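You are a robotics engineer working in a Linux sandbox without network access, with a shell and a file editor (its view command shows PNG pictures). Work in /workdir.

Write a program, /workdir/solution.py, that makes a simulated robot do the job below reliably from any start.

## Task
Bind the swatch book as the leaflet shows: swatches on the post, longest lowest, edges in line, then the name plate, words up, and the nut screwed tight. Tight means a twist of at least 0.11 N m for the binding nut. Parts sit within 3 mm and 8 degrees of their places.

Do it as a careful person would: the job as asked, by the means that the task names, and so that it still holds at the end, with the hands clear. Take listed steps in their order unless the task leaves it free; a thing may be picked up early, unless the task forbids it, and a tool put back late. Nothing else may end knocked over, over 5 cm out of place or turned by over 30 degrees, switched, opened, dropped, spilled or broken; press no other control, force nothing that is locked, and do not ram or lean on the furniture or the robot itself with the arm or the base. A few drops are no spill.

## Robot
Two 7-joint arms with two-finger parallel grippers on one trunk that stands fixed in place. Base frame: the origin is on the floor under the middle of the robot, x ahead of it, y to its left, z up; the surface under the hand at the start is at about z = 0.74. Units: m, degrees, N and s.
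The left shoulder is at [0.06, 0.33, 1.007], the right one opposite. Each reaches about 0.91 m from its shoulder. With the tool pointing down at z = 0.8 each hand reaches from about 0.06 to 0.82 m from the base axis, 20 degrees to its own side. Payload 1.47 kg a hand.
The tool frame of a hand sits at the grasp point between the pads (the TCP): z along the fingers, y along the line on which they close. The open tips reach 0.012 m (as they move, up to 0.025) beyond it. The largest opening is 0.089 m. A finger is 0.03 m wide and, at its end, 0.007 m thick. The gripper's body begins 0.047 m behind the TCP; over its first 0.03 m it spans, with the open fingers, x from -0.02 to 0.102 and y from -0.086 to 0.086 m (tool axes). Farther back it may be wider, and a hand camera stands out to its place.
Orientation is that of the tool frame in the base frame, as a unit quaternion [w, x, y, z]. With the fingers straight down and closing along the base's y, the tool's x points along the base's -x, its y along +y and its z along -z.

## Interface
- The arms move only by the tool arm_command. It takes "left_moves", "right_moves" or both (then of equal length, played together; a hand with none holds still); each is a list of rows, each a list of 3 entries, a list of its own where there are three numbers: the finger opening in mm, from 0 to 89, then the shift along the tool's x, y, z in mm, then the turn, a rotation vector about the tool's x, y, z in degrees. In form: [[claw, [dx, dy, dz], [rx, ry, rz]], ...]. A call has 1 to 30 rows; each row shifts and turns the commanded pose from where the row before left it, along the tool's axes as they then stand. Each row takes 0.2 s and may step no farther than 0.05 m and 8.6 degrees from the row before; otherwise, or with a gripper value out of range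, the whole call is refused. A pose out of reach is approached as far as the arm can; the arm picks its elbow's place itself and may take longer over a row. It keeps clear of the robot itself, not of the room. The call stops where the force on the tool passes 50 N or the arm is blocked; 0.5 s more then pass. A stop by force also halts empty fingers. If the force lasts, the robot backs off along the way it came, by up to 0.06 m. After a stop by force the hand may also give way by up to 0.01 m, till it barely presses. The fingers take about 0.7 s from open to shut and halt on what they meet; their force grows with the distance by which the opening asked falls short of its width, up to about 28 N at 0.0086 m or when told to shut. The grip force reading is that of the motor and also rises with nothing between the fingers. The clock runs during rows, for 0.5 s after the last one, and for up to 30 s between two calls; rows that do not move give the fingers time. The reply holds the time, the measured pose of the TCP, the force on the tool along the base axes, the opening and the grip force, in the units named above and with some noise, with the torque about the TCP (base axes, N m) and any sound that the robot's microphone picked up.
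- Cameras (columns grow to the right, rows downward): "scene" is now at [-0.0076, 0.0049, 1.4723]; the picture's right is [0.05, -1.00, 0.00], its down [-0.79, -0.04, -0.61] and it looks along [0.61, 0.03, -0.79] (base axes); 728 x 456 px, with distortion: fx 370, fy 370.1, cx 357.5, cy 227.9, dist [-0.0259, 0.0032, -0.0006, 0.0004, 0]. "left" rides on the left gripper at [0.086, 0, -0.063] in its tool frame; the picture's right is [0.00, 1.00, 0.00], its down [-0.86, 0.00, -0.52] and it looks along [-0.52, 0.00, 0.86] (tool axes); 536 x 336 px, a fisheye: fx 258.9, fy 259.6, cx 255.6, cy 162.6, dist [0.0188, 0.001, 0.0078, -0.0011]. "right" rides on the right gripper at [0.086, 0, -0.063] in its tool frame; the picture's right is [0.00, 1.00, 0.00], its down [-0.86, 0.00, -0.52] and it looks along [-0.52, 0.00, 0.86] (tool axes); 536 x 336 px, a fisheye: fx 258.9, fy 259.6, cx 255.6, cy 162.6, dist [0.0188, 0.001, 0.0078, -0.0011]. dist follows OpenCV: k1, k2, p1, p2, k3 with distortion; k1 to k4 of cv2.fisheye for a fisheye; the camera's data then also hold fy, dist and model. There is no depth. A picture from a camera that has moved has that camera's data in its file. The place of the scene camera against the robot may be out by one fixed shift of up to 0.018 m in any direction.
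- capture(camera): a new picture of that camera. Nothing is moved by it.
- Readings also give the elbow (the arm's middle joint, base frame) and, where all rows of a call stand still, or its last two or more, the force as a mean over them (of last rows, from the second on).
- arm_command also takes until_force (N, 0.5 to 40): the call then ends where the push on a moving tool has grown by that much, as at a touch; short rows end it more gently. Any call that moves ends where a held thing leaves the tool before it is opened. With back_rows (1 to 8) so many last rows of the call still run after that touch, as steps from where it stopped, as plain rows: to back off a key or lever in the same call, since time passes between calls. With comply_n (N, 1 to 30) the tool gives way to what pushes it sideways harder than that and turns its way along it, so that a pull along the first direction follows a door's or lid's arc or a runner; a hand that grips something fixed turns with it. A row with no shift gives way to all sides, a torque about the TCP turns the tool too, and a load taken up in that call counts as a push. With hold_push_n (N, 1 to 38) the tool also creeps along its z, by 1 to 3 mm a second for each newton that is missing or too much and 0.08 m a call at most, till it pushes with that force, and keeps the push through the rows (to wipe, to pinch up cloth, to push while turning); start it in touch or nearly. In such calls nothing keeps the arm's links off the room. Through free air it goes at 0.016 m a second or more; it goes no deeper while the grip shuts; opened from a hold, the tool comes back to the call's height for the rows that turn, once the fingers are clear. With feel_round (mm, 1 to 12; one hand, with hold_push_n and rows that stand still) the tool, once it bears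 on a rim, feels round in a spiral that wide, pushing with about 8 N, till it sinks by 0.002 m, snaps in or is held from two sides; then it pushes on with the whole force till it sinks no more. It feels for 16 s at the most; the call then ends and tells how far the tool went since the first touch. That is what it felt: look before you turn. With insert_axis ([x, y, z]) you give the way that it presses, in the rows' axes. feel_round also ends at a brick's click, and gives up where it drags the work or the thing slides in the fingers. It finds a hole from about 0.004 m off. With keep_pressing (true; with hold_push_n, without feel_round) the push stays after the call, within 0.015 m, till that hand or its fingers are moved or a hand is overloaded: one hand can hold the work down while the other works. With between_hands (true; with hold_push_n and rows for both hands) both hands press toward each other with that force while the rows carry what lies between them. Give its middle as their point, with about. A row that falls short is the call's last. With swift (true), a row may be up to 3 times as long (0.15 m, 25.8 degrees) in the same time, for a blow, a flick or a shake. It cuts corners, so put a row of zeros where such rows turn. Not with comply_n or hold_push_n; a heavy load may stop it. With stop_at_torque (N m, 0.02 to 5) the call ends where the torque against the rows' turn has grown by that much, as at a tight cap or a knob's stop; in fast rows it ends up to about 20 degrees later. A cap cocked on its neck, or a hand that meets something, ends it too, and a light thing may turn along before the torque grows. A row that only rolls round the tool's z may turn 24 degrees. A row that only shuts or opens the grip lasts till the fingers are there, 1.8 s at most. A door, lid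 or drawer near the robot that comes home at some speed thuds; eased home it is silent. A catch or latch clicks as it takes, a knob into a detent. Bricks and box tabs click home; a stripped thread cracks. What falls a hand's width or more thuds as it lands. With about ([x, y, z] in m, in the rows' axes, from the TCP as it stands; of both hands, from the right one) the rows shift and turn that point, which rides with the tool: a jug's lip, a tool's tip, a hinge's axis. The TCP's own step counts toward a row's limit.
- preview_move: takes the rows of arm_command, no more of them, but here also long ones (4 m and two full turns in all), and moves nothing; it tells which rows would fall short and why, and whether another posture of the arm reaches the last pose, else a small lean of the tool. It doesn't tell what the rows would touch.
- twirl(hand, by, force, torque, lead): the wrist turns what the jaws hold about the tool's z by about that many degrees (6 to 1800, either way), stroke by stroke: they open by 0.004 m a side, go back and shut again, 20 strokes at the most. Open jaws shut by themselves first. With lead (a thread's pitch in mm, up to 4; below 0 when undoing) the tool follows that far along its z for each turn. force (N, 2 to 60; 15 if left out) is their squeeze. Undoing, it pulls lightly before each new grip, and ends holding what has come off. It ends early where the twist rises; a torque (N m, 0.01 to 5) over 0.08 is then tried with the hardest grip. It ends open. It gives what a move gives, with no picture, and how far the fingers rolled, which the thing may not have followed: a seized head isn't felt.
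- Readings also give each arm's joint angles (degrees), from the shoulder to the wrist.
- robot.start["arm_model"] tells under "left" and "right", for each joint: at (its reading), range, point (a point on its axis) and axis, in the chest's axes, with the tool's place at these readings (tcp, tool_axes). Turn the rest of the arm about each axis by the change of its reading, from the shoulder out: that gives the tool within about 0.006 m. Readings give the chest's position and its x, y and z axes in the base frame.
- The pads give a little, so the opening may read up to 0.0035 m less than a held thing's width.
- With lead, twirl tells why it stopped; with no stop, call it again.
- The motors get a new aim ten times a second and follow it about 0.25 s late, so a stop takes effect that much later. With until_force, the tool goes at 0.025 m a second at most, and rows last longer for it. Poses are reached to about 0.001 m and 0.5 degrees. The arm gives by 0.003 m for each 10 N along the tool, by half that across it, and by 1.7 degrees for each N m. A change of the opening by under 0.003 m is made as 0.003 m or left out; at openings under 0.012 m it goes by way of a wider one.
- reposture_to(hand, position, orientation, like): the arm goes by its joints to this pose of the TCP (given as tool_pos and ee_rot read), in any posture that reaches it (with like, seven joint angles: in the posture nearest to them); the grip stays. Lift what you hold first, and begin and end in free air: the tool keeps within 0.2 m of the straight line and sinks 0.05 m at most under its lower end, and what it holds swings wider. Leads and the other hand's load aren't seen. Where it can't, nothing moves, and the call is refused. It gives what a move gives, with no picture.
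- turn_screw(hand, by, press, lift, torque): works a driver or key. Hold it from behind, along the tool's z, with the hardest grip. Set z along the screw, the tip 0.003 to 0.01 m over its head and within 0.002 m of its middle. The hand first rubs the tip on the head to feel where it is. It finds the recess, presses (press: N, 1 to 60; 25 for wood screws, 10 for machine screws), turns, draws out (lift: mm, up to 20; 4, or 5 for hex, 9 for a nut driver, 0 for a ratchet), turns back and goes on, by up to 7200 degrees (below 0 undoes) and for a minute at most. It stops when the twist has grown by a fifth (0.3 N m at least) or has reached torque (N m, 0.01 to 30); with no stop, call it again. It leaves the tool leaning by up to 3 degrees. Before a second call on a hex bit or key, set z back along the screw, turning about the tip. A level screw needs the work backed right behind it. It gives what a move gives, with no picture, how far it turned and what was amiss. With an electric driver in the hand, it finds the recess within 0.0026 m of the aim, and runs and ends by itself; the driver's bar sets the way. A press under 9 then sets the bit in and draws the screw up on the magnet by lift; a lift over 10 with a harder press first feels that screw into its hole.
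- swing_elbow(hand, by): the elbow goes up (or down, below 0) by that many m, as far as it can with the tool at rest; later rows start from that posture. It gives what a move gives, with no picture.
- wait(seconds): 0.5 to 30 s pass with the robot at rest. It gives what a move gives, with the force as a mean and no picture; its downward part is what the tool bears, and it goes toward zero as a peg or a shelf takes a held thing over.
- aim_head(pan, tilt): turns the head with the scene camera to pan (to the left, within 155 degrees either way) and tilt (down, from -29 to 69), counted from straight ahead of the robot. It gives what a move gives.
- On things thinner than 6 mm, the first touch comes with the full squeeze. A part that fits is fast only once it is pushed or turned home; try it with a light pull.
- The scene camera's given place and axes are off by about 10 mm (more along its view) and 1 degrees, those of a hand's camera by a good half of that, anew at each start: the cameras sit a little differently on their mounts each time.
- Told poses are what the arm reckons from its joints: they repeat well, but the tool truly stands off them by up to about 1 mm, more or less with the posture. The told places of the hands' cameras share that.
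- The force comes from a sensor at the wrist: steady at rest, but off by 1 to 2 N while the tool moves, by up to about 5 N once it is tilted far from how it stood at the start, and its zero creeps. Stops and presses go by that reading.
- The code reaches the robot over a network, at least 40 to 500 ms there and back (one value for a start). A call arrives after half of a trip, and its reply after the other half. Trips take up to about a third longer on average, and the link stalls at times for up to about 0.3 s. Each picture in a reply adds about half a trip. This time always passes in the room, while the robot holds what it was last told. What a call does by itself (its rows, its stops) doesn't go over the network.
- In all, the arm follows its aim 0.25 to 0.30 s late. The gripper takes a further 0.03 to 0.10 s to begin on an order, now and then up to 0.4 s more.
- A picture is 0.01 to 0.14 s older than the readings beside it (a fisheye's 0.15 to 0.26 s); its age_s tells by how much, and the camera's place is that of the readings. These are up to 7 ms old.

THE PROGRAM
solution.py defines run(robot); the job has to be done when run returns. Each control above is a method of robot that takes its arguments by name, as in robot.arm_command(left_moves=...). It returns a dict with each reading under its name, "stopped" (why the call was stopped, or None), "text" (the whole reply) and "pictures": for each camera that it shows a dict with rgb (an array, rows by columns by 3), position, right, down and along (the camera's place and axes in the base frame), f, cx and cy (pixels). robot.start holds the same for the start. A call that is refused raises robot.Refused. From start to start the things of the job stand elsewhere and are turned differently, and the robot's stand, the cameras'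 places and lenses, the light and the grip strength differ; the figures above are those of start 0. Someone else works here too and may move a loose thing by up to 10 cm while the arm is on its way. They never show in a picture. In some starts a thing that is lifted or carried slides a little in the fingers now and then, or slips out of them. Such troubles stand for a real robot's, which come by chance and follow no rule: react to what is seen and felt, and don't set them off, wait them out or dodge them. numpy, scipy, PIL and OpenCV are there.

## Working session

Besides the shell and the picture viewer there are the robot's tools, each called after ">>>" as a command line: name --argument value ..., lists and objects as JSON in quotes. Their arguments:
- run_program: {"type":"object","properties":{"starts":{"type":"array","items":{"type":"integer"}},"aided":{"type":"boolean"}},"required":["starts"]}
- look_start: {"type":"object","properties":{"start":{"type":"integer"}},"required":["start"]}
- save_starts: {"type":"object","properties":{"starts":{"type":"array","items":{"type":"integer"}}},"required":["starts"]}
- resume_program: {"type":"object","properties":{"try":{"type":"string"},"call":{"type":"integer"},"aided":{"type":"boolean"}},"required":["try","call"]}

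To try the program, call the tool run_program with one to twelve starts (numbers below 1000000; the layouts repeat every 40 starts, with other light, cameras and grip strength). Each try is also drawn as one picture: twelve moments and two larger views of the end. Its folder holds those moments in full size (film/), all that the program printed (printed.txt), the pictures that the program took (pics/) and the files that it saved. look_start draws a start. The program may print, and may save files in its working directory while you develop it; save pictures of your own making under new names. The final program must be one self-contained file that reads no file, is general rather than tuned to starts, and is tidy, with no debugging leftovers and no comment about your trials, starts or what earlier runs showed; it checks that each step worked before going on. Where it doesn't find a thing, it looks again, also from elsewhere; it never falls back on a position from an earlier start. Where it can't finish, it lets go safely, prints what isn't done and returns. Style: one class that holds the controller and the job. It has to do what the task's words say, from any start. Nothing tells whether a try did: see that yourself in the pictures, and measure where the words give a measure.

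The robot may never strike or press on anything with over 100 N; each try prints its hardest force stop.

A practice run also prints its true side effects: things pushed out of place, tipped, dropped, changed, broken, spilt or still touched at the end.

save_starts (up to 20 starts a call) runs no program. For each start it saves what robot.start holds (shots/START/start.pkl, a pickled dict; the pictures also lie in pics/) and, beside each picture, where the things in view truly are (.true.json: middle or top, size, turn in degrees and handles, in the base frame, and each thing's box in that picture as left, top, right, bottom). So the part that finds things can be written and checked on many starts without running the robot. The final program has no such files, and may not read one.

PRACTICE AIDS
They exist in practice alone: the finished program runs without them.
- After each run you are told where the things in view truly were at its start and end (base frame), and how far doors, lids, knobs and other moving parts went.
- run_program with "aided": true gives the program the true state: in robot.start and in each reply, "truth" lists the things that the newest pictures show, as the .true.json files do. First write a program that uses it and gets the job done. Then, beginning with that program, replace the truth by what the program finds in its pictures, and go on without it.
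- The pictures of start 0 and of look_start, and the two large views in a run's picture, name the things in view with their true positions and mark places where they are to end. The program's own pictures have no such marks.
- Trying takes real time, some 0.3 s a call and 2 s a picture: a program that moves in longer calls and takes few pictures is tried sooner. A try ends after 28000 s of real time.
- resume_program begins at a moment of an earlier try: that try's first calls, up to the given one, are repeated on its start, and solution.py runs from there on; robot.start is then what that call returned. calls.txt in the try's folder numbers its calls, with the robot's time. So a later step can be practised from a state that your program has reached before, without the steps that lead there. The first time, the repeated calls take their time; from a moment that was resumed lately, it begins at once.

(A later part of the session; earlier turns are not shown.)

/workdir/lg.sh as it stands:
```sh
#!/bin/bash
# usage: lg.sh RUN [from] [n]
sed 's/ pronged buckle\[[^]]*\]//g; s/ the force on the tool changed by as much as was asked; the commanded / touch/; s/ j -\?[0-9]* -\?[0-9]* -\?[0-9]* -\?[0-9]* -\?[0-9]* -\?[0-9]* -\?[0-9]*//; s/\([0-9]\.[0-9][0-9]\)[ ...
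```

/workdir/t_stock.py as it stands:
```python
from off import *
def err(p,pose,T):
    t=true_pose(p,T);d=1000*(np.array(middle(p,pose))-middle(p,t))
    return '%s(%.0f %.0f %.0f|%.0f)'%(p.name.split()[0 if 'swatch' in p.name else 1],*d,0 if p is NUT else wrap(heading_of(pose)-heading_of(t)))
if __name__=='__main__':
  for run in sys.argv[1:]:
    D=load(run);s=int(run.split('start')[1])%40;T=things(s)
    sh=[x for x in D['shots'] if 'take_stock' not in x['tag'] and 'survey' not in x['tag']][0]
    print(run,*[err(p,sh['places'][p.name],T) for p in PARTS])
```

View /workdir/v/lay0.png

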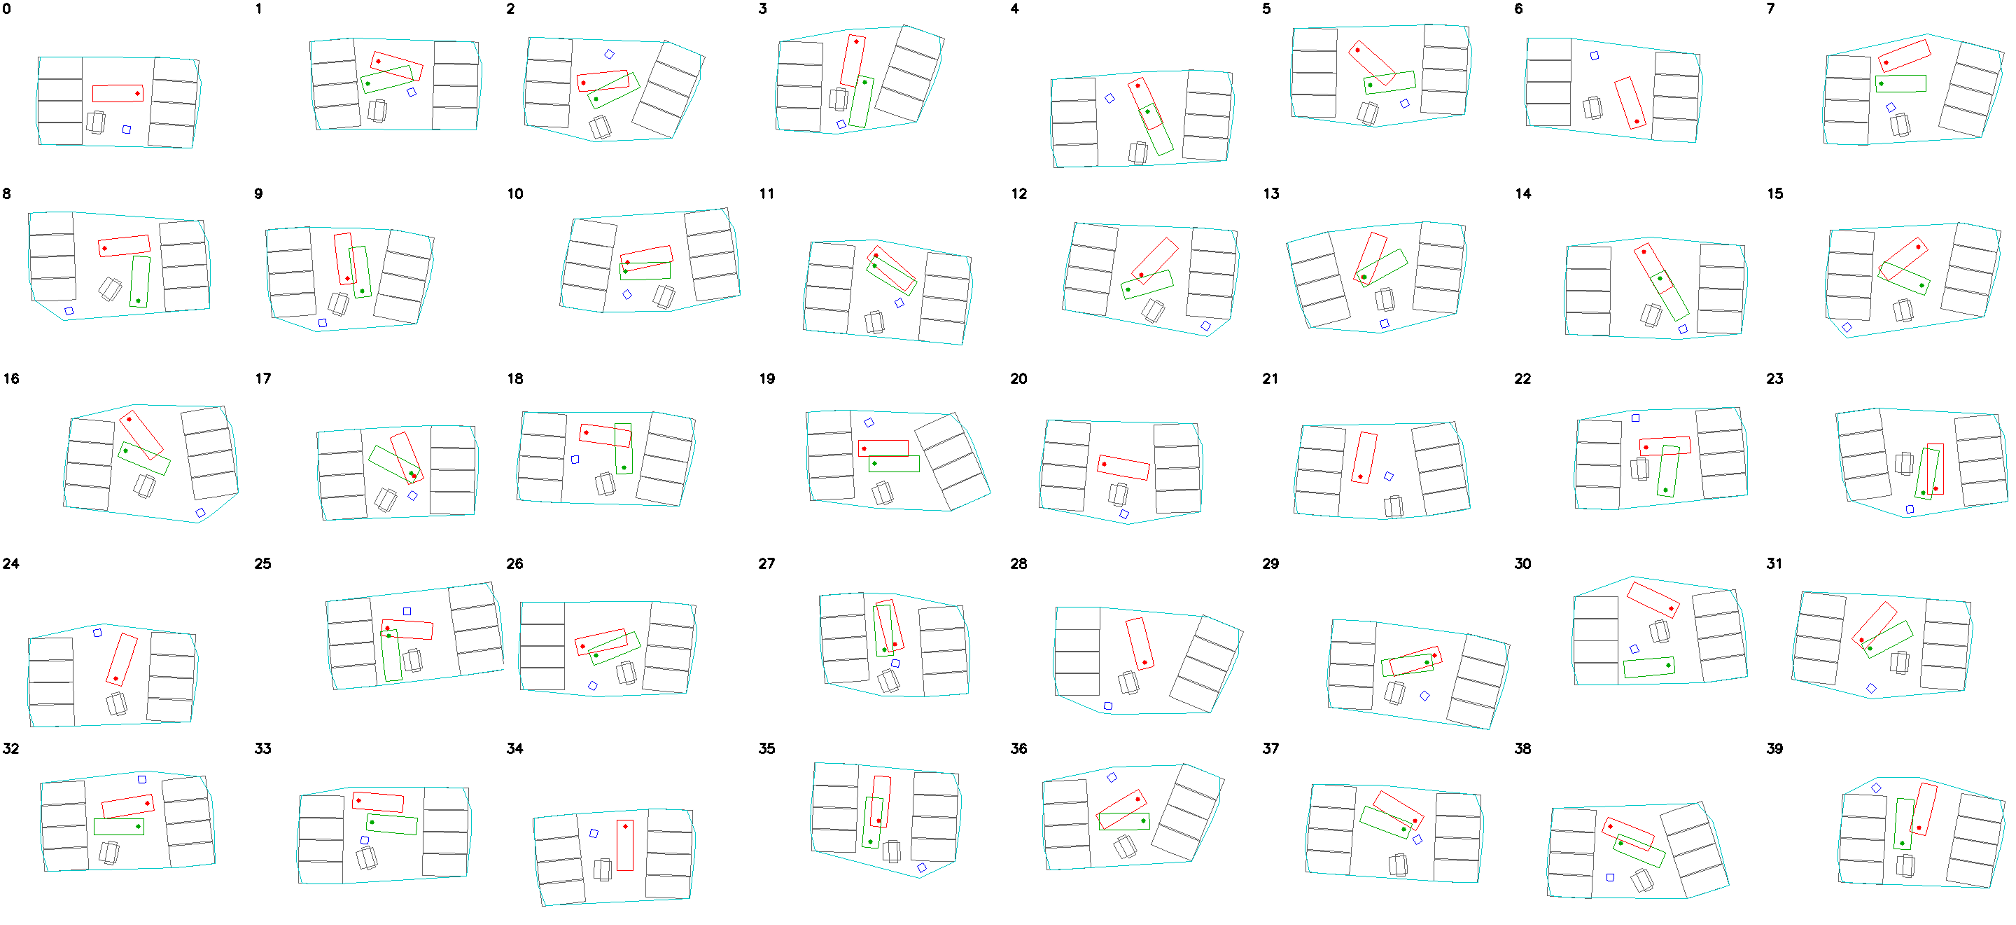

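>>> run_program --starts '[35,30,22,5,25,36,18,43]' --aided true

```text
start 35: the program ran to its end; ended at 543 s after 276 calls; force stops 0; side effects: none; picture: runs/026_start35/film.png
truly, at the start (base frame, m): back board middle [0.7, 0.005, 0.762], turned -5.0 degrees; leather swatch middle [0.684, -0.19, 0.758], turned -92.0 degrees; leather swatch middle [0.639, 0.169, 0.758], turned -92.0 degrees; leather swatch middle [0.528, -0.184, 0.758], turned -92.0 degrees; leather swatch middle [0.795, 0.164, 0.758], turned -92.0 degrees; leather swatch middle [0.561, 0.172, 0.758], turned -92.0 degrees; leather swatch middle [0.762, -0.193, 0.758], turned -92.0 degrees; leather swatch middle [0.717, 0.167, 0.758], turned -92.0 degrees; leather swatch middle [0.606, -0.187, 0.758], turned -92.0 degrees; name plate middle [0.522, -0.034, 0.758], turned -89.0 degrees; binding nut middle [0.464, -0.143, 0.746], turned 32.0 degrees; plate block middle [0.522, -0.034, 0.748], turned -89.0 degrees; swatch rest middle [0.678, 0.168, 0.748], turned -92.0 degrees; swatch rest middle [0.645, -0.188, 0.748], turned -92.0 degrees
truly, at the end (base frame, m): back board middle [0.634, 0.028, 0.762], turned -5.0 degrees; leather swatch middle [0.625, 0.03, 0.746], turned -5.0 degrees; leather swatch middle [0.619, 0.03, 0.749], turned -5.0 degrees; leather swatch middle [0.612, 0.03, 0.752], turned -5.0 degrees; leather swatch middle [0.605, 0.031, 0.755], turned -5.0 degrees; leather swatch middle [0.6, 0.032, 0.758], turned -5.0 degrees; leather swatch middle [0.593, 0.032, 0.761], turned -5.0 degrees; leather swatch middle [0.586, 0.033, 0.764], turned -5.0 degrees; leather swatch middle [0.58, 0.034, 0.767], turned -4.0 degrees; name plate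 middle [0.573, 0.034, 0.77], turned -4.0 degrees; binding nut middle [0.464, -0.143, 0.746], turned 32.0 degrees; brown mailer left front ear middle [0.556, -0.521, 0.741], turned to -0.0 degrees (shut 90.0, open 0.0); brown mailer left wall top middle [0.64, -0.475, 0.741], turned to 0.0 degrees (shut 90.0, open 0.0); brown mailer left inner wall middle [0.64, -0.441, 0.741], turned to 0.0 degrees (shut 90.0, open 0.0); brown mailer left outer wall middle [0.64, -0.51, 0.741], turned to -0.0 degrees (shut 90.0, open 0.0); brown mailer front wall middle [0.555, -0.63, 0.741], turned to 0.0 degrees (shut 90.0, open 0.0)
truly, parts that move: brown mailer left front ear turns from 90 (shut) to 0 (open) degrees: -0 at the start, -0 to -0 on the way, -0 at the end; brown mailer left wall top turns from 90 (shut) to 0 (open) degrees: 0 at the start, 0 to 0 on the way, 0 at the end; brown mailer left inner wall turns from 90 (shut) to 0 (open) degrees: 0 at the start, 0 to 0 on the way, 0 at the end; brown mailer left outer wall turns from 90 (shut) to 0 (open) degrees: -0 at the start, -0 to -0 on the way, -0 at the end; brown mailer front wall turns from 90 (shut) to 0 (open) degrees: 0 at the start, 0 to 0 on the way, 0 at the end
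Stopped: the left hand cannot reach [0.93 0.08 0.75]. Not done: binding nut on the post, edges in line, nut tight.

start 30: the program ran to its end; ended at 241 s after 105 calls; force stops 0; side effects: none; picture: runs/026_start30/film.png
truly, at the start (base frame, m): back board middle [0.759, -0.055, 0.762], turned 65.0 degrees; leather swatch middle [0.669, -0.286, 0.758], turned -82.0 degrees; leather swatch middle [0.575, 0.15, 0.758], turned -90.0 degrees; leather swatch middle [0.515, -0.308, 0.758], turned -82.0 degrees; leather swatch middle [0.731, 0.151, 0.758], turned -90.0 degrees; leather swatch middle [0.497, 0.149, 0.758], turned -90.0 degrees; leather swatch middle [0.746, -0.276, 0.758], turned -82.0 degrees; leather swatch middle [0.653, 0.15, 0.758], turned -90.0 degrees; leather swatch middle [0.592, -0.297, 0.758], turned -82.0 degrees; name plate middle [0.646, -0.078, 0.758], turned -77.0 degrees; binding nut middle [0.584, 0.012, 0.746], turned -158.0 degrees; swatch rest middle [0.614, 0.15, 0.748], turned -90.0 degrees; swatch rest middle [0.631, -0.292, 0.748], turned -82.0 degrees; plate block middle [0.646, -0.078, 0.748], turned -77.0 degrees
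truly, at the end (base frame, m): back board middle [0.786, -0.064, 0.762], turned 68.0 degrees; leather swatch middle [0.669, -0.286, 0.758], turned -82.0 degrees; leather swatch middle [0.575, 0.15, 0.758], turned -90.0 degrees; leather swatch middle [0.515, -0.308, 0.758], turned -82.0 degrees; leather swatch middle [0.731, 0.151, 0.758], turned -90.0 degrees; leather swatch middle [0.497, 0.149, 0.758], turned -90.0 degrees; leather swatch middle [0.746, -0.276, 0.758], turned -82.0 degrees; leather swatch middle [0.653, 0.15, 0.758], turned -90.0 degrees; leather swatch middle [0.592, -0.297, 0.758], turned -82.0 degrees; name plate middle [0.646, -0.078, 0.758], turned -77.0 degrees; binding nut middle [0.584, 0.012, 0.746], turned -158.0 degrees; brown mailer left front ear middle [0.556, -0.571, 0.741], turned to -0.0 degrees (shut 90.0, open 0.0); brown mailer left inner wall middle [0.64, -0.491, 0.741], turned to 0.0 degrees (shut 90.0, open 0.0); pronged buckle middle [0.66, 0.52, 0.762], turned -2.0 degrees; brown mailer left wall top middle [0.64, -0.525, 0.741], turned to 0.0 degrees (shut 90.0, open 0.0); brown mailer left outer wall middle [0.64, -0.56, 0.741], turned to -0.0 degrees (shut 90.0, open 0.0)
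truly, parts that move: brown mailer left front ear turns from 90 (shut) to 0 (open) degrees: -0 at the start, -0 to -0 on the way, -0 at the end; brown mailer left inner wall turns from 90 (shut) to 0 (open) degrees: 0 at the start, 0 to 0 on the way, 0 at the end; brown mailer left wall top turns from 90 (shut) to 0 (open) degrees: 0 at the start, 0 to 0 on the way, 0 at the end; brown mailer left outer wall turns from 90 (shut) to 0 (open) degrees: -0 at the start, -0 to -0 on the way, -0 at the end; brown mailer front wall turns from 90 (shut) to 0 (open) degrees: 0 at the start, 0 to 0 on the way, 0 at the end
Stopped: the board could not be brought within reach. Not done: black swatch on the post, brown swatch on the post, red swatch on the post, blue swatch on the post, green swatch on the post, orange swatch on the post, tan swatch on the post, white swatch on the post, name plate on the post, binding nut on the post, edges in line, nut tight.

start 22: the program ran to its end; ended at 992 s after 434 calls; force stops 0; side effects: none; picture: runs/026_start22/film.png
truly, at the start (base frame, m): back board middle [0.648, -0.097, 0.762], turned -87.0 degrees; leather swatch middle [0.662, -0.296, 0.758], turned -85.0 degrees; leather swatch middle [0.542, 0.142, 0.758], turned -92.0 degrees; leather swatch middle [0.507, -0.31, 0.758], turned -85.0 degrees; leather swatch middle [0.698, 0.138, 0.758], turned -92.0 degrees; leather swatch middle [0.464, 0.145, 0.758], turned -92.0 degrees; leather swatch middle [0.74, -0.289, 0.758], turned -85.0 degrees; leather swatch middle [0.62, 0.14, 0.758], turned -92.0 degrees; leather swatch middle [0.585, -0.303, 0.758], turned -85.0 degrees; name plate middle [0.566, -0.007, 0.758], turned -87.0 degrees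; binding nut middle [0.748, 0.009, 0.746], turned 2.0 degrees; swatch rest middle [0.581, 0.141, 0.748], turned -92.0 degrees; plate block middle [0.566, -0.007, 0.748], turned -87.0 degrees; swatch rest middle [0.623, -0.299, 0.748], turned -85.0 degrees
truly, at the end (base frame, m): back board middle [0.556, -0.111, 0.762], turned -8.0 degrees; leather swatch middle [0.547, -0.11, 0.746], turned -7.0 degrees; leather swatch middle [0.541, -0.109, 0.749], turned -7.0 degrees; leather swatch middle [0.534, -0.108, 0.752], turned -7.0 degrees; leather swatch middle [0.528, -0.107, 0.755], turned -7.0 degrees; leather swatch middle [0.521, -0.107, 0.758], turned -7.0 degrees; leather swatch middle [0.515, -0.106, 0.761], turned -7.0 degrees; leather swatch middle [0.508, -0.105, 0.764], turned -7.0 degrees; leather swatch middle [0.502, -0.104, 0.767], turned -7.0 degrees; name plate middle [0.495, -0.103, 0.77], turned -7.0 degrees; binding nut middle [0.487, -0.102, 0.785], turned -16.0 degrees; brown mailer left front ear middle [0.506, -0.571, 0.741], turned to -0.0 degrees (shut 90.0, open 0.0); brown mailer left inner wall middle [0.59, -0.491, 0.741], turned to 0.0 degrees (shut 90.0, open 0.0); pronged buckle middle [0.61, 0.52, 0.762], turned -2.0 degrees; brown mailer left wall top middle [0.59, -0.525, 0.741], turned to 0.0 degrees (shut 90.0, open 0.0); brown mailer left outer wall middle [0.59, -0.56, 0.741], turned to -0.0 degrees (shut 90.0, open 0.0)
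truly, parts that move: brown mailer left front ear turns from 90 (shut) to 0 (open) degrees: -0 at the start, -0 to -0 on the way, -0 at the end; brown mailer left inner wall turns from 90 (shut) to 0 (open) degrees: 0 at the start, 0 to 0 on the way, 0 at the end; brown mailer left wall top turns from 90 (shut) to 0 (open) degrees: 0 at the start, 0 to 0 on the way, 0 at the end; brown mailer left outer wall turns from 90 (shut) to 0 (open) degrees: -0 at the start, -0 to -0 on the way, -0 at the end; brown mailer front wall turns from 90 (shut) to 0 (open) degrees: 0 at the start, 0 to 0 on the way, 0 at the end
Stopped: twist 0.00 N m, out of line: black swatch. Not done: edges in line, nut tight.

start 5: the program ran to its end; ended at 1036 s after 610 calls; force stops 0; side effects: none; picture: runs/026_start5/film.png
truly, at the start (base frame, m): back board middle [0.694, 0.049, 0.762], turned -132.0 degrees; leather swatch middle [0.711, -0.212, 0.758], turned -93.0 degrees; leather swatch middle [0.621, 0.256, 0.758], turned -91.0 degrees; leather swatch middle [0.555, -0.205, 0.758], turned -93.0 degrees; leather swatch middle [0.777, 0.254, 0.758], turned -91.0 degrees; leather swatch middle [0.543, 0.258, 0.758], turned -91.0 degrees; leather swatch middle [0.789, -0.216, 0.758], turned -93.0 degrees; leather swatch middle [0.699, 0.255, 0.758], turned -91.0 degrees; leather swatch middle [0.633, -0.209, 0.758], turned -93.0 degrees; name plate middle [0.516, 0.064, 0.758], turned -108.0 degrees; binding nut middle [0.551, -0.068, 0.746], turned 117.0 degrees; plate block middle [0.516, 0.064, 0.748], turned -108.0 degrees; swatch rest middle [0.66, 0.256, 0.748], turned -91.0 degrees; swatch rest middle [0.672, -0.21, 0.748], turned -93.0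 degrees; brown mailer left inner wall middle [0.64, -0.391, 0.741], turned to 0.0 degrees (shut 90.0, open 0.0); brown mailer left front ear middle [0.556, -0.471, 0.741], turned to -0.0 degrees (shut 90.0, open 0.0)
truly, at the end (base frame, m): back board middle [0.626, -0.011, 0.762], turned -84.0 degrees; leather swatch middle [0.625, -0.002, 0.746], turned -85.0 degrees; leather swatch middle [0.625, 0.004, 0.749], turned -84.0 degrees; leather swatch middle [0.624, 0.011, 0.752], turned -84.0 degrees; leather swatch middle [0.623, 0.017, 0.755], turned -84.0 degrees; leather swatch middle [0.621, 0.036, 0.764], turned -84.0 degrees; leather swatch middle [0.625, -0.007, 0.766], turned -85.0 degrees; name plate middle [0.62, 0.051, 0.768], turned -84.0 degrees; binding nut middle [0.619, 0.059, 0.777], turned 19.0 degrees; brown mailer left front ear middle [0.556, -0.471, 0.741], turned to -0.0 degrees (shut 90.0, open 0.0); brown mailer front wall middle [0.555, -0.58, 0.741], turned to 0.0 degrees (shut 90.0, open 0.0); brown mailer left outer wall middle [0.64, -0.46, 0.741], turned to -0.0 degrees (shut 90.0, open 0.0); brown mailer left wall top middle [0.64, -0.425, 0.741], turned to 0.0 degrees (shut 90.0, open 0.0); brown mailer left inner wall middle [0.64, -0.391, 0.741], turned to 0.0 degrees (shut 90.0, open 0.0); brown mailer middle [0.64, -0.58, 0.741], turned -90.0 degrees; pronged buckle middle [0.66, 0.62, 0.762], turned -2.0 degrees
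truly, parts that move: brown mailer left inner wall turns from 90 (shut) to 0 (open) degrees: 0 at the start, 0 to 0 on the way, 0 at the end; brown mailer left front ear turns from 90 (shut) to 0 (open) degrees: -0 at the start, -0 to -0 on the way, -0 at the end; brown mailer left wall top turns from 90 (shut) to 0 (open) degrees: 0 at the start, 0 to 0 on the way, 0 at the end; brown mailer left outer wall turns from 90 (shut) to 0 (open) degrees: -0 at the start, -0 to -0 on the way, -0 at the end; brown mailer front wall turns from 90 (shut) to 0 (open) degrees: 0 at the start, 0 to 0 on the way, 0 at the end; brown mailer left back ear turns from 90 (shut) to 0 (open) degrees: 0 at the start, 0 to 0 on the way, 0 at the end; brown mailer left lid wing turns from 90 (shut) to 0 (open) degrees: 0 at the start, 0 to 0 on the way, 0 at the end
Stopped: twist 0.33 N m, out of line: black swatch, green swatch, orange swatch, tan swatch, white swatch, name plate. Not done: edges in line, nut tight.

start 25: the program ran to its end; ended at 990 s after 554 calls; force stops 0; side effects: none; picture: runs/026_start25/film.png
truly, at the start (base frame, m): back board middle [0.654, -0.104, 0.762], turned -94.0 degrees; leather swatch middle [0.695, -0.345, 0.758], turned -82.0 degrees; leather swatch middle [0.564, 0.091, 0.758], turned -85.0 degrees; leather swatch middle [0.54, -0.368, 0.758], turned -82.0 degrees; leather swatch middle [0.72, 0.104, 0.758], turned -85.0 degrees; leather swatch middle [0.486, 0.085, 0.758], turned -85.0 degrees; leather swatch middle [0.772, -0.334, 0.758], turned -82.0 degrees; leather swatch middle [0.642, 0.097, 0.758], turned -85.0 degrees; leather swatch middle [0.617, -0.357, 0.758], turned -82.0 degrees; name plate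 middle [0.542, -0.124, 0.758], turned -80.0 degrees; binding nut middle [0.718, -0.104, 0.746], turned 91.0 degrees; plate block middle [0.542, -0.124, 0.748], turned -80.0 degrees; swatch rest middle [0.656, -0.351, 0.748], turned -82.0 degrees; swatch rest middle [0.603, 0.094, 0.748], turned -85.0 degrees; brown mailer left inner wall middle [0.64, -0.541, 0.741], turned to 0.0 degrees (shut 90.0, open 0.0); brown mailer left wall top middle [0.64, -0.575, 0.741], turned to 0.0 degrees (shut 90.0, open 0.0)
truly, at the end (base frame, m): back board middle [0.565, -0.048, 0.762], turned -179.0 degrees; leather swatch middle [0.574, -0.049, 0.746], turned -179.0 degrees; leather swatch middle [0.58, -0.049, 0.749], turned -179.0 degrees; leather swatch middle [0.587, -0.048, 0.752], turned -179.0 degrees; leather swatch middle [0.593, -0.048, 0.755], turned -179.0 degrees; leather swatch middle [0.599, -0.048, 0.758], turned -179.0 degrees; leather swatch middle [0.606, -0.048, 0.761], turned -179.0 degrees; leather swatch middle [0.613, -0.048, 0.764], turned -179.0 degrees; leather swatch middle [0.619, -0.048, 0.767], turned -179.0 degrees; name plate middle [0.627, -0.048, 0.771], turned -179.0 degrees; binding nut middle [0.635, -0.047, 0.779], turned 72.0 degrees; pronged buckle middle [0.66, 0.47, 0.762], turned -2.0 degrees; brown mailer left front ear middle [0.556, -0.621, 0.741], turned to -0.0 degrees (shut 90.0, open 0.0); pronged buckle middle [0.66, 0.53, 0.762], turned 2.0 degrees; brown mailer left inner wall middle [0.64, -0.541, 0.741], turned to 0.0 degrees (shut 90.0, open 0.0); brown mailer left wall top middle [0.64, -0.575, 0.741], turned to 0.0 degrees (shut 90.0, open 0.0)
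truly, parts that move: brown mailer left inner wall turns from 90 (shut) to 0 (open) degrees: 0 at the start, 0 to 0 on the way, 0 at the end; brown mailer left wall top turns from 90 (shut) to 0 (open) degrees: 0 at the start, 0 to 0 on the way, 0 at the end; brown mailer left front ear turns from 90 (shut) to 0 (open) degrees: -0 at the start, -0 to -0 on the way, -0 at the end; brown mailer left outer wall turns from 90 (shut) to 0 (open) degrees: -0 at the start, -0 to -0 on the way, -0 at the end
Stopped: twist 0.14 N m, out of line: black swatch. Not done: edges in line, nut tight.

start 36: the program ran to its end; ended at 833 s after 476 calls; force stops 0; side effects: none; picture: runs/026_start36/film.png
truly, at the start (base frame, m): back board middle [0.673, 0.045, 0.762], turned 121.0 degrees; leather swatch middle [0.699, -0.206, 0.758], turned -112.0 degrees; leather swatch middle [0.578, 0.239, 0.758], turned -87.0 degrees; leather swatch middle [0.554, -0.148, 0.758], turned -112.0 degrees; leather swatch middle [0.734, 0.247, 0.758], turned -87.0 degrees; leather swatch middle [0.5, 0.235, 0.758], turned -87.0 degrees; leather swatch middle [0.771, -0.235, 0.758], turned -112.0 degrees; leather swatch middle [0.656, 0.243, 0.758], turned -87.0 degrees; leather swatch middle [0.626, -0.177, 0.758], turned -112.0 degrees; name plate middle [0.537, 0.031, 0.758], turned -61.0 degrees; binding nut middle [0.786, 0.078, 0.746], turned 125.0 degrees; swatch rest middle [0.617, 0.241, 0.748], turned -87.0 degrees; plate block middle [0.537, 0.031, 0.748], turned -61.0 degrees; swatch rest middle [0.662, -0.191, 0.748], turned -112.0 degrees
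truly, at the end (base frame, m): back board middle [0.631, 0.035, 0.762], turned 90.0 degrees; leather swatch middle [0.631, 0.026, 0.746], turned 90.0 degrees; leather swatch middle [0.631, 0.019, 0.749], turned 90.0 degrees; leather swatch middle [0.631, 0.013, 0.752], turned 90.0 degrees; leather swatch middle [0.631, 0.007, 0.755], turned 90.0 degrees; leather swatch middle [0.631, 0.0, 0.758], turned 90.0 degrees; leather swatch middle [0.631, -0.007, 0.761], turned 90.0 degrees; leather swatch middle [0.631, -0.013, 0.764], turned 90.0 degrees; leather swatch middle [0.631, -0.02, 0.767], turned 90.0 degrees; name plate middle [0.631, -0.027, 0.771], turned 90.0 degrees; binding nut middle [0.63, -0.035, 0.779], turned 87.0 degrees; brown mailer left front ear middle [0.556, -0.471, 0.741], turned to -0.0 degrees (shut 90.0, open 0.0); brown mailer front wall middle [0.555, -0.58, 0.741], turned to 0.0 degrees (shut 90.0, open 0.0); brown mailer left outer wall middle [0.64, -0.46, 0.741], turned to -0.0 degrees (shut 90.0, open 0.0); brown mailer left wall top middle [0.64, -0.425, 0.741], turned to 0.0 degrees (shut 90.0, open 0.0); brown mailer left inner wall middle [0.64, -0.391, 0.741], turned to 0.0 degrees (shut 90.0, open 0.0)
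truly, parts that move: brown mailer left front ear turns from 90 (shut) to 0 (open) degrees: -0 at the start, -0 to -0 on the way, -0 at the end; brown mailer front wall turns from 90 (shut) to 0 (open) degrees: 0 at the start, 0 to 0 on the way, 0 at the end; brown mailer left outer wall turns from 90 (shut) to 0 (open) degrees: -0 at the start, -0 to -0 on the way, -0 at the end; brown mailer left wall top turns from 90 (shut) to 0 (open) degrees: 0 at the start, 0 to 0 on the way, 0 at the end; brown mailer left inner wall turns from 90 (shut) to 0 (open) degrees: 0 at the start, 0 to 0 on the way, 0 at the end; brown mailer left back ear turns from 90 (shut) to 0 (open) degrees: 0 at the start, 0 to 0 on the way, 0 at the end; brown mailer left lid wing turns from 90 (shut) to 0 (open) degrees: 0 at the start, 0 to 0 on the way, 0 at the end
The book is bound; the nut bore a twist of 0.18 N m.

start 18: the program ran to its end; ended at 1099 s after 577 calls; force stops 0; side effects: none; picture: runs/026_start18/film.png
truly, at the start (base frame, m): back board middle [0.686, 0.088, 0.762], turned -98.0 degrees; leather swatch middle [0.642, -0.136, 0.758], turned -101.0 degrees; leather swatch middle [0.569, 0.317, 0.758], turned -94.0 degrees; leather swatch middle [0.488, -0.107, 0.758], turned -101.0 degrees; leather swatch middle [0.725, 0.307, 0.758], turned -94.0 degrees; leather swatch middle [0.491, 0.322, 0.758], turned -94.0 degrees; leather swatch middle [0.718, -0.15, 0.758], turned -101.0 degrees; leather swatch middle [0.647, 0.312, 0.758], turned -94.0 degrees; leather swatch middle [0.565, -0.121, 0.758], turned -101.0 degrees; name plate middle [0.512, 0.088, 0.758], turned -77.0 degrees; binding nut middle [0.6, 0.196, 0.746], turned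 5.0 degrees; swatch rest middle [0.603, -0.128, 0.748], turned -101.0 degrees; plate block middle [0.512, 0.088, 0.748], turned -77.0 degrees; swatch rest middle [0.608, 0.314, 0.748], turned -94.0 degrees; brown mailer left inner wall middle [0.59, -0.341, 0.741], turned to 0.0 degrees (shut 90.0, open 0.0); brown mailer left wall top middle [0.59, -0.375, 0.741], turned to 0.0 degrees (shut 90.0, open 0.0)
truly, at the end (base frame, m): back board middle [0.603, 0.066, 0.762], turned 88.0 degrees; leather swatch middle [0.603, 0.057, 0.746], turned 87.0 degrees; leather swatch middle [0.603, 0.05, 0.749], turned 87.0 degrees; leather swatch middle [0.602, 0.043, 0.752], turned 88.0 degrees; leather swatch middle [0.602, 0.037, 0.755], turned 88.0 degrees; leather swatch middle [0.602, 0.031, 0.758], turned 88.0 degrees; leather swatch middle [0.602, 0.025, 0.761], turned 88.0 degrees; leather swatch middle [0.601, 0.018, 0.764], turned 88.0 degrees; leather swatch middle [0.601, 0.011, 0.767], turned 89.0 degrees; name plate middle [0.549, 0.092, 0.75], turned -90.0 degrees; binding nut middle [0.6, 0.196, 0.746], turned 5.0 degrees; brown mailer left front ear middle [0.506, -0.421, 0.741], turned to -0.0 degrees (shut 90.0, open 0.0); brown mailer front wall middle [0.505, -0.53, 0.741], turned to 0.0 degrees (shut 90.0, open 0.0); brown mailer left outer wall middle [0.59, -0.41, 0.741], turned to -0.0 degrees (shut 90.0, open 0.0); brown mailer middle [0.59, -0.53, 0.741], turned -90.0 degrees; brown mailer left wall top middle [0.59, -0.375, 0.741], turned to 0.0 degrees (shut 90.0, open 0.0)
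truly, parts that move: brown mailer left inner wall turns from 90 (shut) to 0 (open) degrees: 0 at the start, 0 to 0 on the way, 0 at the end; brown mailer left wall top turns from 90 (shut) to 0 (open) degrees: 0 at the start, 0 to 0 on the way, 0 at the end; brown mailer left front ear turns from 90 (shut) to 0 (open) degrees: -0 at the start, -0 to -0 on the way, -0 at the end; brown mailer front wall turns from 90 (shut) to 0 (open) degrees: 0 at the start, 0 to 0 on the way, 0 at the end; brown mailer left outer wall turns from 90 (shut) to 0 (open) degrees: -0 at the start, -0 to -0 on the way, -0 at the end; brown mailer left back ear turns from 90 (shut) to 0 (open) degrees: 0 at the start, 0 to 0 on the way, 0 at the end; brown mailer left lid wing turns from 90 (shut) to 0 (open) degrees: 0 at the start, 0 to 0 on the way, 0 at the end
Stopped: the name plate did not go onto the post. Not done: name plate on the post, binding nut on the post, edges in line, nut tight.

start 43: the program ran to its end; ended at 707 s after 390 calls; force stops 0; side effects: none; picture: runs/026_start43/film.png
truly, at the start (base frame, m): back board middle [0.703, 0.104, 0.762], turned 169.0 degrees; leather swatch middle [0.695, -0.112, 0.758], turned -109.0 degrees; leather swatch middle [0.573, 0.295, 0.758], turned -92.0 degrees; leather swatch middle [0.547, -0.062, 0.758], turned -109.0 degrees; leather swatch middle [0.728, 0.29, 0.758], turned -92.0 degrees; leather swatch middle [0.495, 0.298, 0.758], turned -92.0 degrees; leather swatch middle [0.769, -0.137, 0.758], turned -109.0 degrees; leather swatch middle [0.651, 0.293, 0.758], turned -92.0 degrees; leather swatch middle [0.621, -0.087, 0.758], turned -109.0 degrees; name plate middle [0.565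, 0.155, 0.758], turned -94.0 degrees; binding nut middle [0.476, 0.145, 0.746], turned 111.0 degrees; swatch rest middle [0.658, -0.099, 0.748], turned -109.0 degrees; plate block middle [0.565, 0.155, 0.748], turned -94.0 degrees; brown mailer left inner wall middle [0.64, -0.341, 0.741], turned to 0.0 degrees (shut 90.0, open 0.0); swatch rest middle [0.612, 0.294, 0.748], turned -92.0 degrees; brown mailer left front ear middle [0.556, -0.421, 0.741], turned to -0.0 degrees (shut 90.0, open 0.0)
truly, at the end (base frame, m): back board middle [0.561, 0.067, 0.762], turned 168.0 degrees; leather swatch middle [0.569, 0.065, 0.746], turned 168.0 degrees; leather swatch middle [0.576, 0.064, 0.749], turned 168.0 degrees; leather swatch middle [0.582, 0.063, 0.752], turned 168.0 degrees; leather swatch middle [0.589, 0.061, 0.755], turned 168.0 degrees; leather swatch middle [0.595, 0.06, 0.758], turned 168.0 degrees; leather swatch middle [0.601, 0.058, 0.761], turned 168.0 degrees; leather swatch middle [0.608, 0.057, 0.764], turned 168.0 degrees; leather swatch middle [0.614, 0.056, 0.767], turned 168.0 degrees; name plate middle [0.621, 0.054, 0.771], turned 168.0 degrees; binding nut middle [0.629, 0.053, 0.779], turned 62.0 degrees; brown mailer left front ear middle [0.556, -0.421, 0.741], turned to -0.0 degrees (shut 90.0, open 0.0); brown mailer front wall middle [0.555, -0.53, 0.741], turned to 0.0 degrees (shut 90.0, open 0.0); brown mailer left outer wall middle [0.64, -0.41, 0.741], turned to -0.0 degrees (shut 90.0, open 0.0); brown mailer middle [0.64, -0.53, 0.741], turned -90.0 degrees; brown mailer left wall top middle [0.64, -0.375, 0.741], turned to 0.0 degrees (shut 90.0, open 0.0)
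truly, parts that move: brown mailer left inner wall turns from 90 (shut) to 0 (open) degrees: 0 at the start, 0 to 0 on the way, 0 at the end; brown mailer left front ear turns from 90 (shut) to 0 (open) degrees: -0 at the start, -0 to -0 on the way, -0 at the end; brown mailer front wall turns from 90 (shut) to 0 (open) degrees: 0 at the start, 0 to 0 on the way, 0 at the end; brown mailer left outer wall turns from 90 (shut) to 0 (open) degrees: -0 at the start, -0 to -0 on the way, -0 at the end; brown mailer left wall top turns from 90 (shut) to 0 (open) degrees: 0 at the start, 0 to 0 on the way, 0 at the end; brown mailer right front ear turns from 90 (shut) to 0 (open) degrees: -0 at the start, -0 to -0 on the way, -0 at the end; brown mailer left back ear turns from 90 (shut) to 0 (open) degrees: 0 at the start, 0 to 0 on the way, 0 at the end
The book is bound; the nut bore a twist of 0.17 N m.
```

```bash
cd /workdir; cat > odd.sh <<'E'
#!/bin/bash
for r in "$@"; do echo "== $r"; W=${W:-170} /workdir/lg.sh $r 0 9999 | grep "left the tool\|NOT \|MISSED\|MOVED\|FAILED\|located\|TEXT\|bound\|twists\|steady\|end real" | head -${N:-22}; done
E
chmod +x odd.sh; ./odd.sh 026_start{35,30,22,5,25,36,18,43}
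```

```text
== 026_start35
543 end real 896.4145 cpu 38.7249
== 026_start30
148 stop right pick  the held thing left the tool; the commanded pose is now the measured  F [-1.2, -0.3, 3.5] p [0.7435, -0.0867, 0.7662]
149 PICK MISSED back board 0.0533
165 PICK MISSED back board 0.0524
181 PICK MISSED back board 0.0527
198 PICK MISSED back board 0.0521
215 PICK MISSED back board 0.0521
230 PICK MISSED back board 0.0524
241 end real 358.4546 cpu 48.719
== 026_start22
606 stop left rise  the held thing left the tool; the commanded pose is now the measured  F [0.1, 0.4, -0.2] p [0.5658, -0.0139, 0.8226]
606 PICK MISSED name plate 0.0437
800 steady 0.0028 0.2442 False [ 2.19 -0.35 -0.4 ] [-18.7, 41.7, 36.4, 111.3, 25.9, 17.7, -87.1]
810 bound 0 0.0019 ['black swatch']
856 steady 0.0018 0.3383 True [-0.91 -0.68 -0.4 ] [-18.7, 41.2, 36.1, 111.6, 26.3, 18.3, -87.3]
868 bound 0 0.002 []
908 steady 0.002 0.252 True [ 0.57 -0.17 -0.3 ] [-18.6, 41.5, 36.2, 111.3, 26.5, 18.2, -87.8]
920 bound 0 0.0013 ['black swatch']
964 steady 0.0012 0.1602 True [-0.5  -0.41 -0.5 ] [-18.4, 41.2, 36.0, 111.6, 26.5, 17.9, -87.3]
976 bound 0 0.0014 ['black swatch']
992 end real 1649.1276 cpu 47.9919
== 026_start5
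460 NOT ON POST name plate
462 located name plate [0.61 0.06 0.77] 99.3795
591 steady 0.0005 0.1626 True [ 0.72 -0.2   0.3 ] [-6.9, 38.4, 27.6, 110.3, 40.3, 19.1, -94.1]
757 twists [ 0.    0.    0.03  0.03  0.05  0.06  0.05  0.08  0.08  0.07 -0.04  0.08]
782 twists [ 0.    0.    0.09  0.09  0.09  0.1   0.1   0.1   0.11 -0.01  0.11  0.1 ]
806 twists [ 0.    0.    0.1   0.1   0.03  0.12  0.08  0.05  0.1   0.11  0.1  -0.01]
830 twists [ 0.    0.    0.12  0.   -0.01 -0.01  0.02  0.   -0.01 -0.01 -0.01  0.  ]
842 bound 0.02 -0.0004 ['black swatch', 'green swatch', 'orange swatch', 'tan swatch', 'white swatch', 'name plate']
883 steady 0.002 0.2822 True [-0.73  0.42  0.1 ] [-6.1, 38.4, 27.0, 109.9, 40.8, 19.2, -94.5]
908 bound 0.34 -0.0008 ['black swatch', 'green swatch', 'orange swatch', 'tan swatch', 'white swatch']
948 steady 0.0 0.2078 True [ 0.51 -0.77  0.  ] [-5.5, 38.4, 26.2, 109.5, 41.4, 19.6, -94.8]
971 bound 0.31 -0.0005 ['black swatch', 'green swatch', 'orange swatch', 'tan swatch', 'white swatch']
1004 steady 0.0018 0.5519 True [-1.74  0.99  0.1 ] [-4.9, 38.4, 25.4, 109.0, 41.8, 20.9, -95.0]
1027 bound 0.33 -0.0011 ['black swatch', 'green swatch', 'orange swatch', 'tan swatch', 'white swatch', 'name plate']
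1036 end real 2858.7816 cpu 48.3082
== 026_start25
581 steady 0.0004 0.5921 True [-0.14 -0.64 -0.1 ] [35.4, 20.1, -5.1, 131.6, 90.4, 23.3, -123.2]
696 twists [ 0.    0.    0.    0.14  0.1   0.04 -0.03  0.17  0.11  0.    0.15  0.07]
705 bound 0.15 0.0002 ['black swatch']
743 steady 0.0014 0.3171 True [-0.17 -0.3  -0.2 ] [35.9, 20.3, -5.1, 131.3, 90.8, 22.6, -123.7]
770 twists [ 0.    0.   -0.03 -0.01  0.13  0.15  0.07  0.16  0.06 -0.03  0.12  0.11]
779 bound 0.15 0.0002 ['black swatch']
814 steady 0.0017 0.3999 True [-2.03 -1.02 -0.2 ] [36.9, 20.1, -6.0, 131.6, 90.3, 22.9, -122.8]
848 twists [ 0.    0.    0.04 -0.06  0.12  0.04 -0.02  0.1   0.08  0.01  0.12  0.02]
872 twists [ 0.    0.    0.08 -0.05  0.1   0.11 -0.01  0.17  0.08  0.02  0.15  0.06]
881 bound 0.15 -0.0 ['black swatch']
923 steady 0.0005 0.3684 True [ 0.04 -0.29 -0.3 ] [37.8, 20.6, -7.0, 131.0, 91.8, 23.1, -124.2]
950 twists [0.   0.   0.12 0.01 0.18 0.08 0.05 0.12 0.11 0.05 0.09 0.05]
974 twists [0.   0.   0.13 0.01 0.12 0.14 0.12 0.14 0.13 0.05 0.15 0.13]
983 bound 0.14 0.0006 ['black swatch']
990 end real 2575.0771 cpu 51.1236
== 026_start36
619 steady 0.0008 0.0724 True [ 0.09 -0.19  0.1 ] [0.3, 35.4, 16.9, 110.2, 52.3, 24.7, -103.7]
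748 twists [ 0.    0.    0.12 -0.01 -0.08  0.2   0.1   0.04  0.09  0.16  0.11  0.04]
756 bound 0.16 0.0004 ['black swatch']
796 steady 0.0005 0.2862 True [-0.31  0.5  -0.3 ] [-0.4, 35.7, 17.7, 110.1, 52.2, 24.3, -103.7]
818 twists [ 0.    0.    0.02  0.06  0.04 -0.03  0.18  0.09 -0.01  0.23]
826 bound 0.18 -0.0003 []
833 end real 2094.9844 cpu 46.9854
== 026_start18
144 stop left <genexpr>  the held thing left the tool; the commanded pose is now the measured  F [-0.6, 0.4, 0.3] p [0.6707, 0.0894, 0.7901]
149 BOOK NOT FOUND
153 located back board [0.71 0.13 0.74] 38.2912
601 stop left <genexpr>  the held thing left the tool; the commanded pose is now the measured  F [0.0, 0.3, 0.8] p [0.5341, 0.0821, 0.8224]
602 THREAD FAILED name plate 0.0445
610 NOT ON POST name plate
657 located name plate [0.55 0.1  0.76] 89.5214
662 NOT FOUND name plate
705 located name plate [0.55 0.1  0.75] 89.3495
710 NOT FOUND name plate
753 located name plate [0.55 0.1  0.76] 89.5882
758 NOT FOUND name plate
801 located name plate [0.55 0.1  0.76] 89.6304
806 NOT FOUND name plate
850 located name plate [0.55 0.1  0.76] 89.6109
856 NOT FOUND name plate
898 located name plate [0.55 0.1  0.75] 89.61
903 NOT FOUND name plate
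947 located name plate [0.55 0.1  0.76] 89.5723
952 NOT FOUND name plate
996 located name plate [0.55 0.1  0.75] 89.2461
1001 NOT FOUND name plate
== 026_start43
203 NOT FOUND brown swatch
209 located brown swatch [0.57 0.35 0.76] 88.3734
426 NOT FOUND white swatch
437 located white swatch [ 0.63 -0.07  0.76] 71.3451
577 steady 0.002 0.4955 True [-0.81  1.24 -0.5 ] [-8.1, 21.7, 36.8, 135.4, 80.0, 11.4, -123.3]
688 twists [0.   0.   0.02 0.17 0.18]
698 bound 0.17 0.0008 []
707 end real 1664.3961 cpu 42.9771
```

```bash
cd /workdir && export OMP_NUM_THREADS=1 OPENBLAS_NUM_THREADS=1; python3 t_stock.py 026_start{35,30,22,5,25,36,18,43}; ./lg.sh 026_start30 125 16; echo;  ./lg.sh 026_start5 215 130 | grep -v " look \| book \| hover \| at pick\| seen \| gripped \| post \|repos" | cut -c1-120 | head -50; ./lg.sh 026_start22 795 16
```

```text
026_start35 black(0 0 1|-0) brown(-0 1 -1|-0) red(0 1 0|-0) blue(-0 1 0|0) green(0 -0 -0|0) orange(-0 1 0|-0) tan(-0 -0 0|0) white(0 1 1|-0) plate(0 0 -0|-0) nut(469 224 -0|0) board(-0 0 -0|0)
026_start30 black(-1 0 -0|0) brown(0 -2 2|0) red(-1 0 0|0) blue(1 -0 -0|0) green(0 0 0|0) orange(-0 1 -1|-0) tan(1 0 0|0) white(-1 0 1|0) plate(-0 0 0|-0) nut(1 -0 0|0) board(-2 1 -3|-0)
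026_start22 black(0 0 0|0) brown(-0 0 -0|0) red(0 -0 0|0) blue(-1 -1 0|0) green(-0 -0 0|0) orange(0 0 -0|-0) tan(-0 -0 1|0) white(-0 0 1|0) plate(-0 1 3|0) nut(-1 1 1|0) board(-1 0 0|0)
026_start5 black(1 0 0|0) brown(-0 0 -0|0) red(1 1 -1|0) blue(-1 -0 1|-0) green(-0 -1 1|0) orange(1 1 0|0) tan(-0 -0 0|0) white(1 1 -0|0) plate(1 0 2|-0) nut(1 0 -0|0) board(2 2 1|0)
026_start25 black(-0 1 -0|1) brown(-0 0 -1|-1) red(1 1 0|1) blue(0 -0 0|-0) green(1 -1 1|-0) orange(-0 2 0|1) tan(0 0 -0|-0) white(1 1 0|1) plate(-0 0 0|0) nut(0 -1 0|0) board(0 -0 -0|0)
026_start36 black(0 -0 0|0) brown(1 -1 2|-0) red(1 -0 0|0) blue(0 -0 0|-0) green(0 -0 -0|-0) orange(1 0 -0|-0) tan(1 -0 -0|-0) white(1 0 0|0) plate(-0 -0 -0|0) nut(-0 -1 0|0) board(1 -3 -0|-0)
026_start18 black(-0 1 -0|0) brown(-0 0 -0|0) red(0 0 0|0) blue(-0 1 0|0) green(0 -0 2|0) orange(0 0 -0|0) tan(-0 1 0|1) white(0 0 1|0) plate(-0 1 1|1) nut(-0 0 0|0) board(-0 3 -2|0)
026_start43 black(0 1 -1|0) brown(-0 0 -0|0) red(0 1 -0|0) blue(-1 1 0|0) green(-0 -1 0|0) orange(-0 1 -0|0) tan(-0 0 0|1) white(-49 242 -1|-74) plate(1 -0 2|0) nut(1 -0 1|0) board(0 0 0|-0)
131 stop right lower  touch F [0.0, -0.5, 0.3] p [0.5201, -0.0011, 0.7645]
131 table right -0.0006 [0.0, -0.5, 0.3] [0.52 0.   0.  ]
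134 margin -0.1085 0.02 30 [ 0.53 -0.11  0.  ]
141 look 12 right pick/inspect/look_at
141 book [ 0.71 -2.15  2.08] -114.9759 0.93 [0.94]
146 at pick [-0.96 -0.83  0.45] lean 3.0 grip 0.035
148 stop right pick  the held thing left the tool; the commanded pose is now the measured  F [-1.2, -0.3, 3.5] p [0.7435, -0.0867, 0.7662]
148 gripped back board 0.0499 0.6 [36.18  1.05 20.25] [-1.2, -0.3, 3.5]
149 PICK MISSED back board 0.0533
152 margin -0.1104 0.02 30 [ 0.53 -0.11  0.  ]
156 look 13 right pick/inspect/look_at back board[764, -56, 762, 65, 0]
156 book [ 4.73 -1.03 -0.06] -114.747 0.97 [0.94]
162 at pick [-0.5  -0.34  0.03] lean 4.0 grip 0.035
164 gripped back board 0.0524 0.7 [35.53  0.01 19.07] [-0.4, 1.0, 4.3]
165 PICK MISSED back board 0.0524
168 margin -0.1148 0.022 30 [ 0.53 -0.11  0.  ]

219 through 5.077 [-0.13 -0.22 -2.18] [0.1, -0.4, 0.0]
221 down 0.381 [-0.2, -0.5, 0.0]
226 layer brown swatch [-0.08 -0.12  5.8 ] 0.1584 [0.34 0.72 0.94 0.73 0.65] 0.9408 0.0615
245 held [25.01 -0.17 17.37] [1. 1. 0. 1. 1.]
252 through 4.5933 [-0.19 -0.41 -1.69] [0.2, 0.3, -0.3]
255 down -0.4334 [0.3, 0.1, -0.3]
260 layer red swatch [-0.34 -0.09  8.7 ] -0.0652 [1.   1.   1.   1.   0.75] 0.6455 0.0241
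280 held [25.04  0.07 16.16] [0.56 1.   1.   1.   0.95]
285 through 4.4417 [-0.2  -0.09 -1.54] [0.1, -0.3, 0.0]
287 stop left lower  touch F [-0.3, -0.2, 0.3] p [0.618, 0.0304, 0.7905]
292 down -0.0788 [-0.1, -0.4, 0.1]
297 layer blue swatch [-0.09  0.1  11.6 ] -0.0751 [1.  1.  1.  1.  0.5] 0.8909 0.0
314 held [25.14  0.16 16.4 ] [0.61 0.98 1.   1.   0.97]
319 through 4.5563 [ 0.03  0.37 -1.66] [-0.2, -0.5, 0.5]
321 down -0.5432 [-0.1, -0.2, 0.2]
325 layer green swatch [-0.03  0.14 14.5 ] -0.0162 [0.99 1.   1.   0.99 0.6 ] 0.979 0.0004
348 held [25.05 -0.06 15.14] [1. 1. 1. 1. 1.]
357 through 4.3452 [ 0.6   0.45 -1.45] [0.3, 0.2, 0.1]
359 down 0.3289 [0.6, 0.4, -0.1]
363 layer orange swatch [-0.29  0.37 17.4 ] 0.1599 [1.   1.   1.   1.   0.95] 0.552 0.0
384 held [24.48  0.15 17.36] [0.67 1.   0.35 1.   1.  ]
389 through 4.1671 [ 0.12  0.9  -1.27] [0.1, -0.7, 0.2]
390 down -0.4043 [0.1, -0.4, 0.3]
395 layer tan swatch [ 0.19 -1.13 20.3 ] -0.4293 [1.   1.   1.   1.   0.72] 0.9773 0.0021
415 held [25.41  0.07 16.58] [1. 1. 1. 1. 1.]
422 through 4.3389 [ 0.25  0.34 -1.44] [0.2, -0.1, -0.2]
424 down 0.2001 [0.4, 0.0, -0.1]
428 layer white swatch [-0.  -0.4 23.2] 0.2951 [1.   1.   1.   1.   0.75] 0.9818 0.3126
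449 held [14.29  0.06 16.64] [1.   0.14 1.   0.   0.95]
449 SLID? 0.60 0.62 [13.81  0.1  17.24] [0.52 0.67 0.04]
454 through 4.3304 [ 0.55 -0.22 -0.33] [0.2, -0.5, 0.0]
456 down 0.5044 [0.0, -0.5, 0.1]
460 layer name plate [ 0.21  0.12 27.2 ] 1.0082 [1.   0.94 0.14 1.   0.85] 0.9969 0.9111
460 NOT ON POST name plate
462 located name plate [0.61 0.06 0.77] 99.3795
477 held [15.79  0.12 16.17] [0.99 0.29 1.   0.18 0.94]
477 SLID? 0.66 0.71 [15.45  0.14 16.63] [-0.31  0.2   0.02]
482 through 3.6725 [0.55 0.05 0.33] [0.3, -0.3, 0.1]
484 stop left lower  touch F [0.3, -0.5, 0.3] p [0.6169, 0.0394, 0.7928]
488 down -0.2513 [-0.2, -0.3, -0.1]
492 layer name plate [ 0.66  1.18 27.2 ] 0.6745 [1.  1.  1.  1.  0.8] 0.9549 0.8937
514 held [-0.39  0.07 13.28] [1. 0. 1. 0. 1.]
523 stop right lower  touch F [0.5, 0.4, -0.2] p [0.6158, 0.0564, 0.8104]
542 through 5.5801 [-2.8   2.5   7.12] [-1.1, -2.2, 4.2]
544 stop right lower  touch F [-0.7, -1.8, 1.2] p [0.6133, 0.0586, 0.8055]
800 steady 0.0028 0.2442 False [ 2.19 -0.35 -0.4 ] [-18.7, 41.7, 36.4, 111.3, 25.9, 17.7, -87.1]
810 look 48 left bind/inspect/look_at
810 book [-0.36 -0.22 -0.03] 171.9971 0.85 [0.87 0.91 0.91 0.95 0.75 0.81 0.74 0.66 0.8  0.75]
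810 nut [ 0.5  -0.07  1.91] [1. 1. 1. 1. 1.] 0.7825
810 line black swatch 0.5581 0.2446
810 line brown swatch -0.4064 0.9365
810 line red swatch -0.2238 0.8865
810 line blue swatch -0.2491 0.7099
810 line green swatch -0.2809 0.8294
810 line orange swatch -0.3219 0.9759
810 line tan swatch -0.3769 0.9346
810 line white swatch -0.4547 0.9255
810 line name plate -1.1693 0.5637
810 bound 0 0.0019 ['black swatch']
812 look 49 left bind/inspect/look_at
812 book [-0.24 -0.17 -0.03] 172.2152 0.87 [0.91 0.9  0.98 0.95 0.85 0.94 0.81 0.83 0.92 0.89]
```

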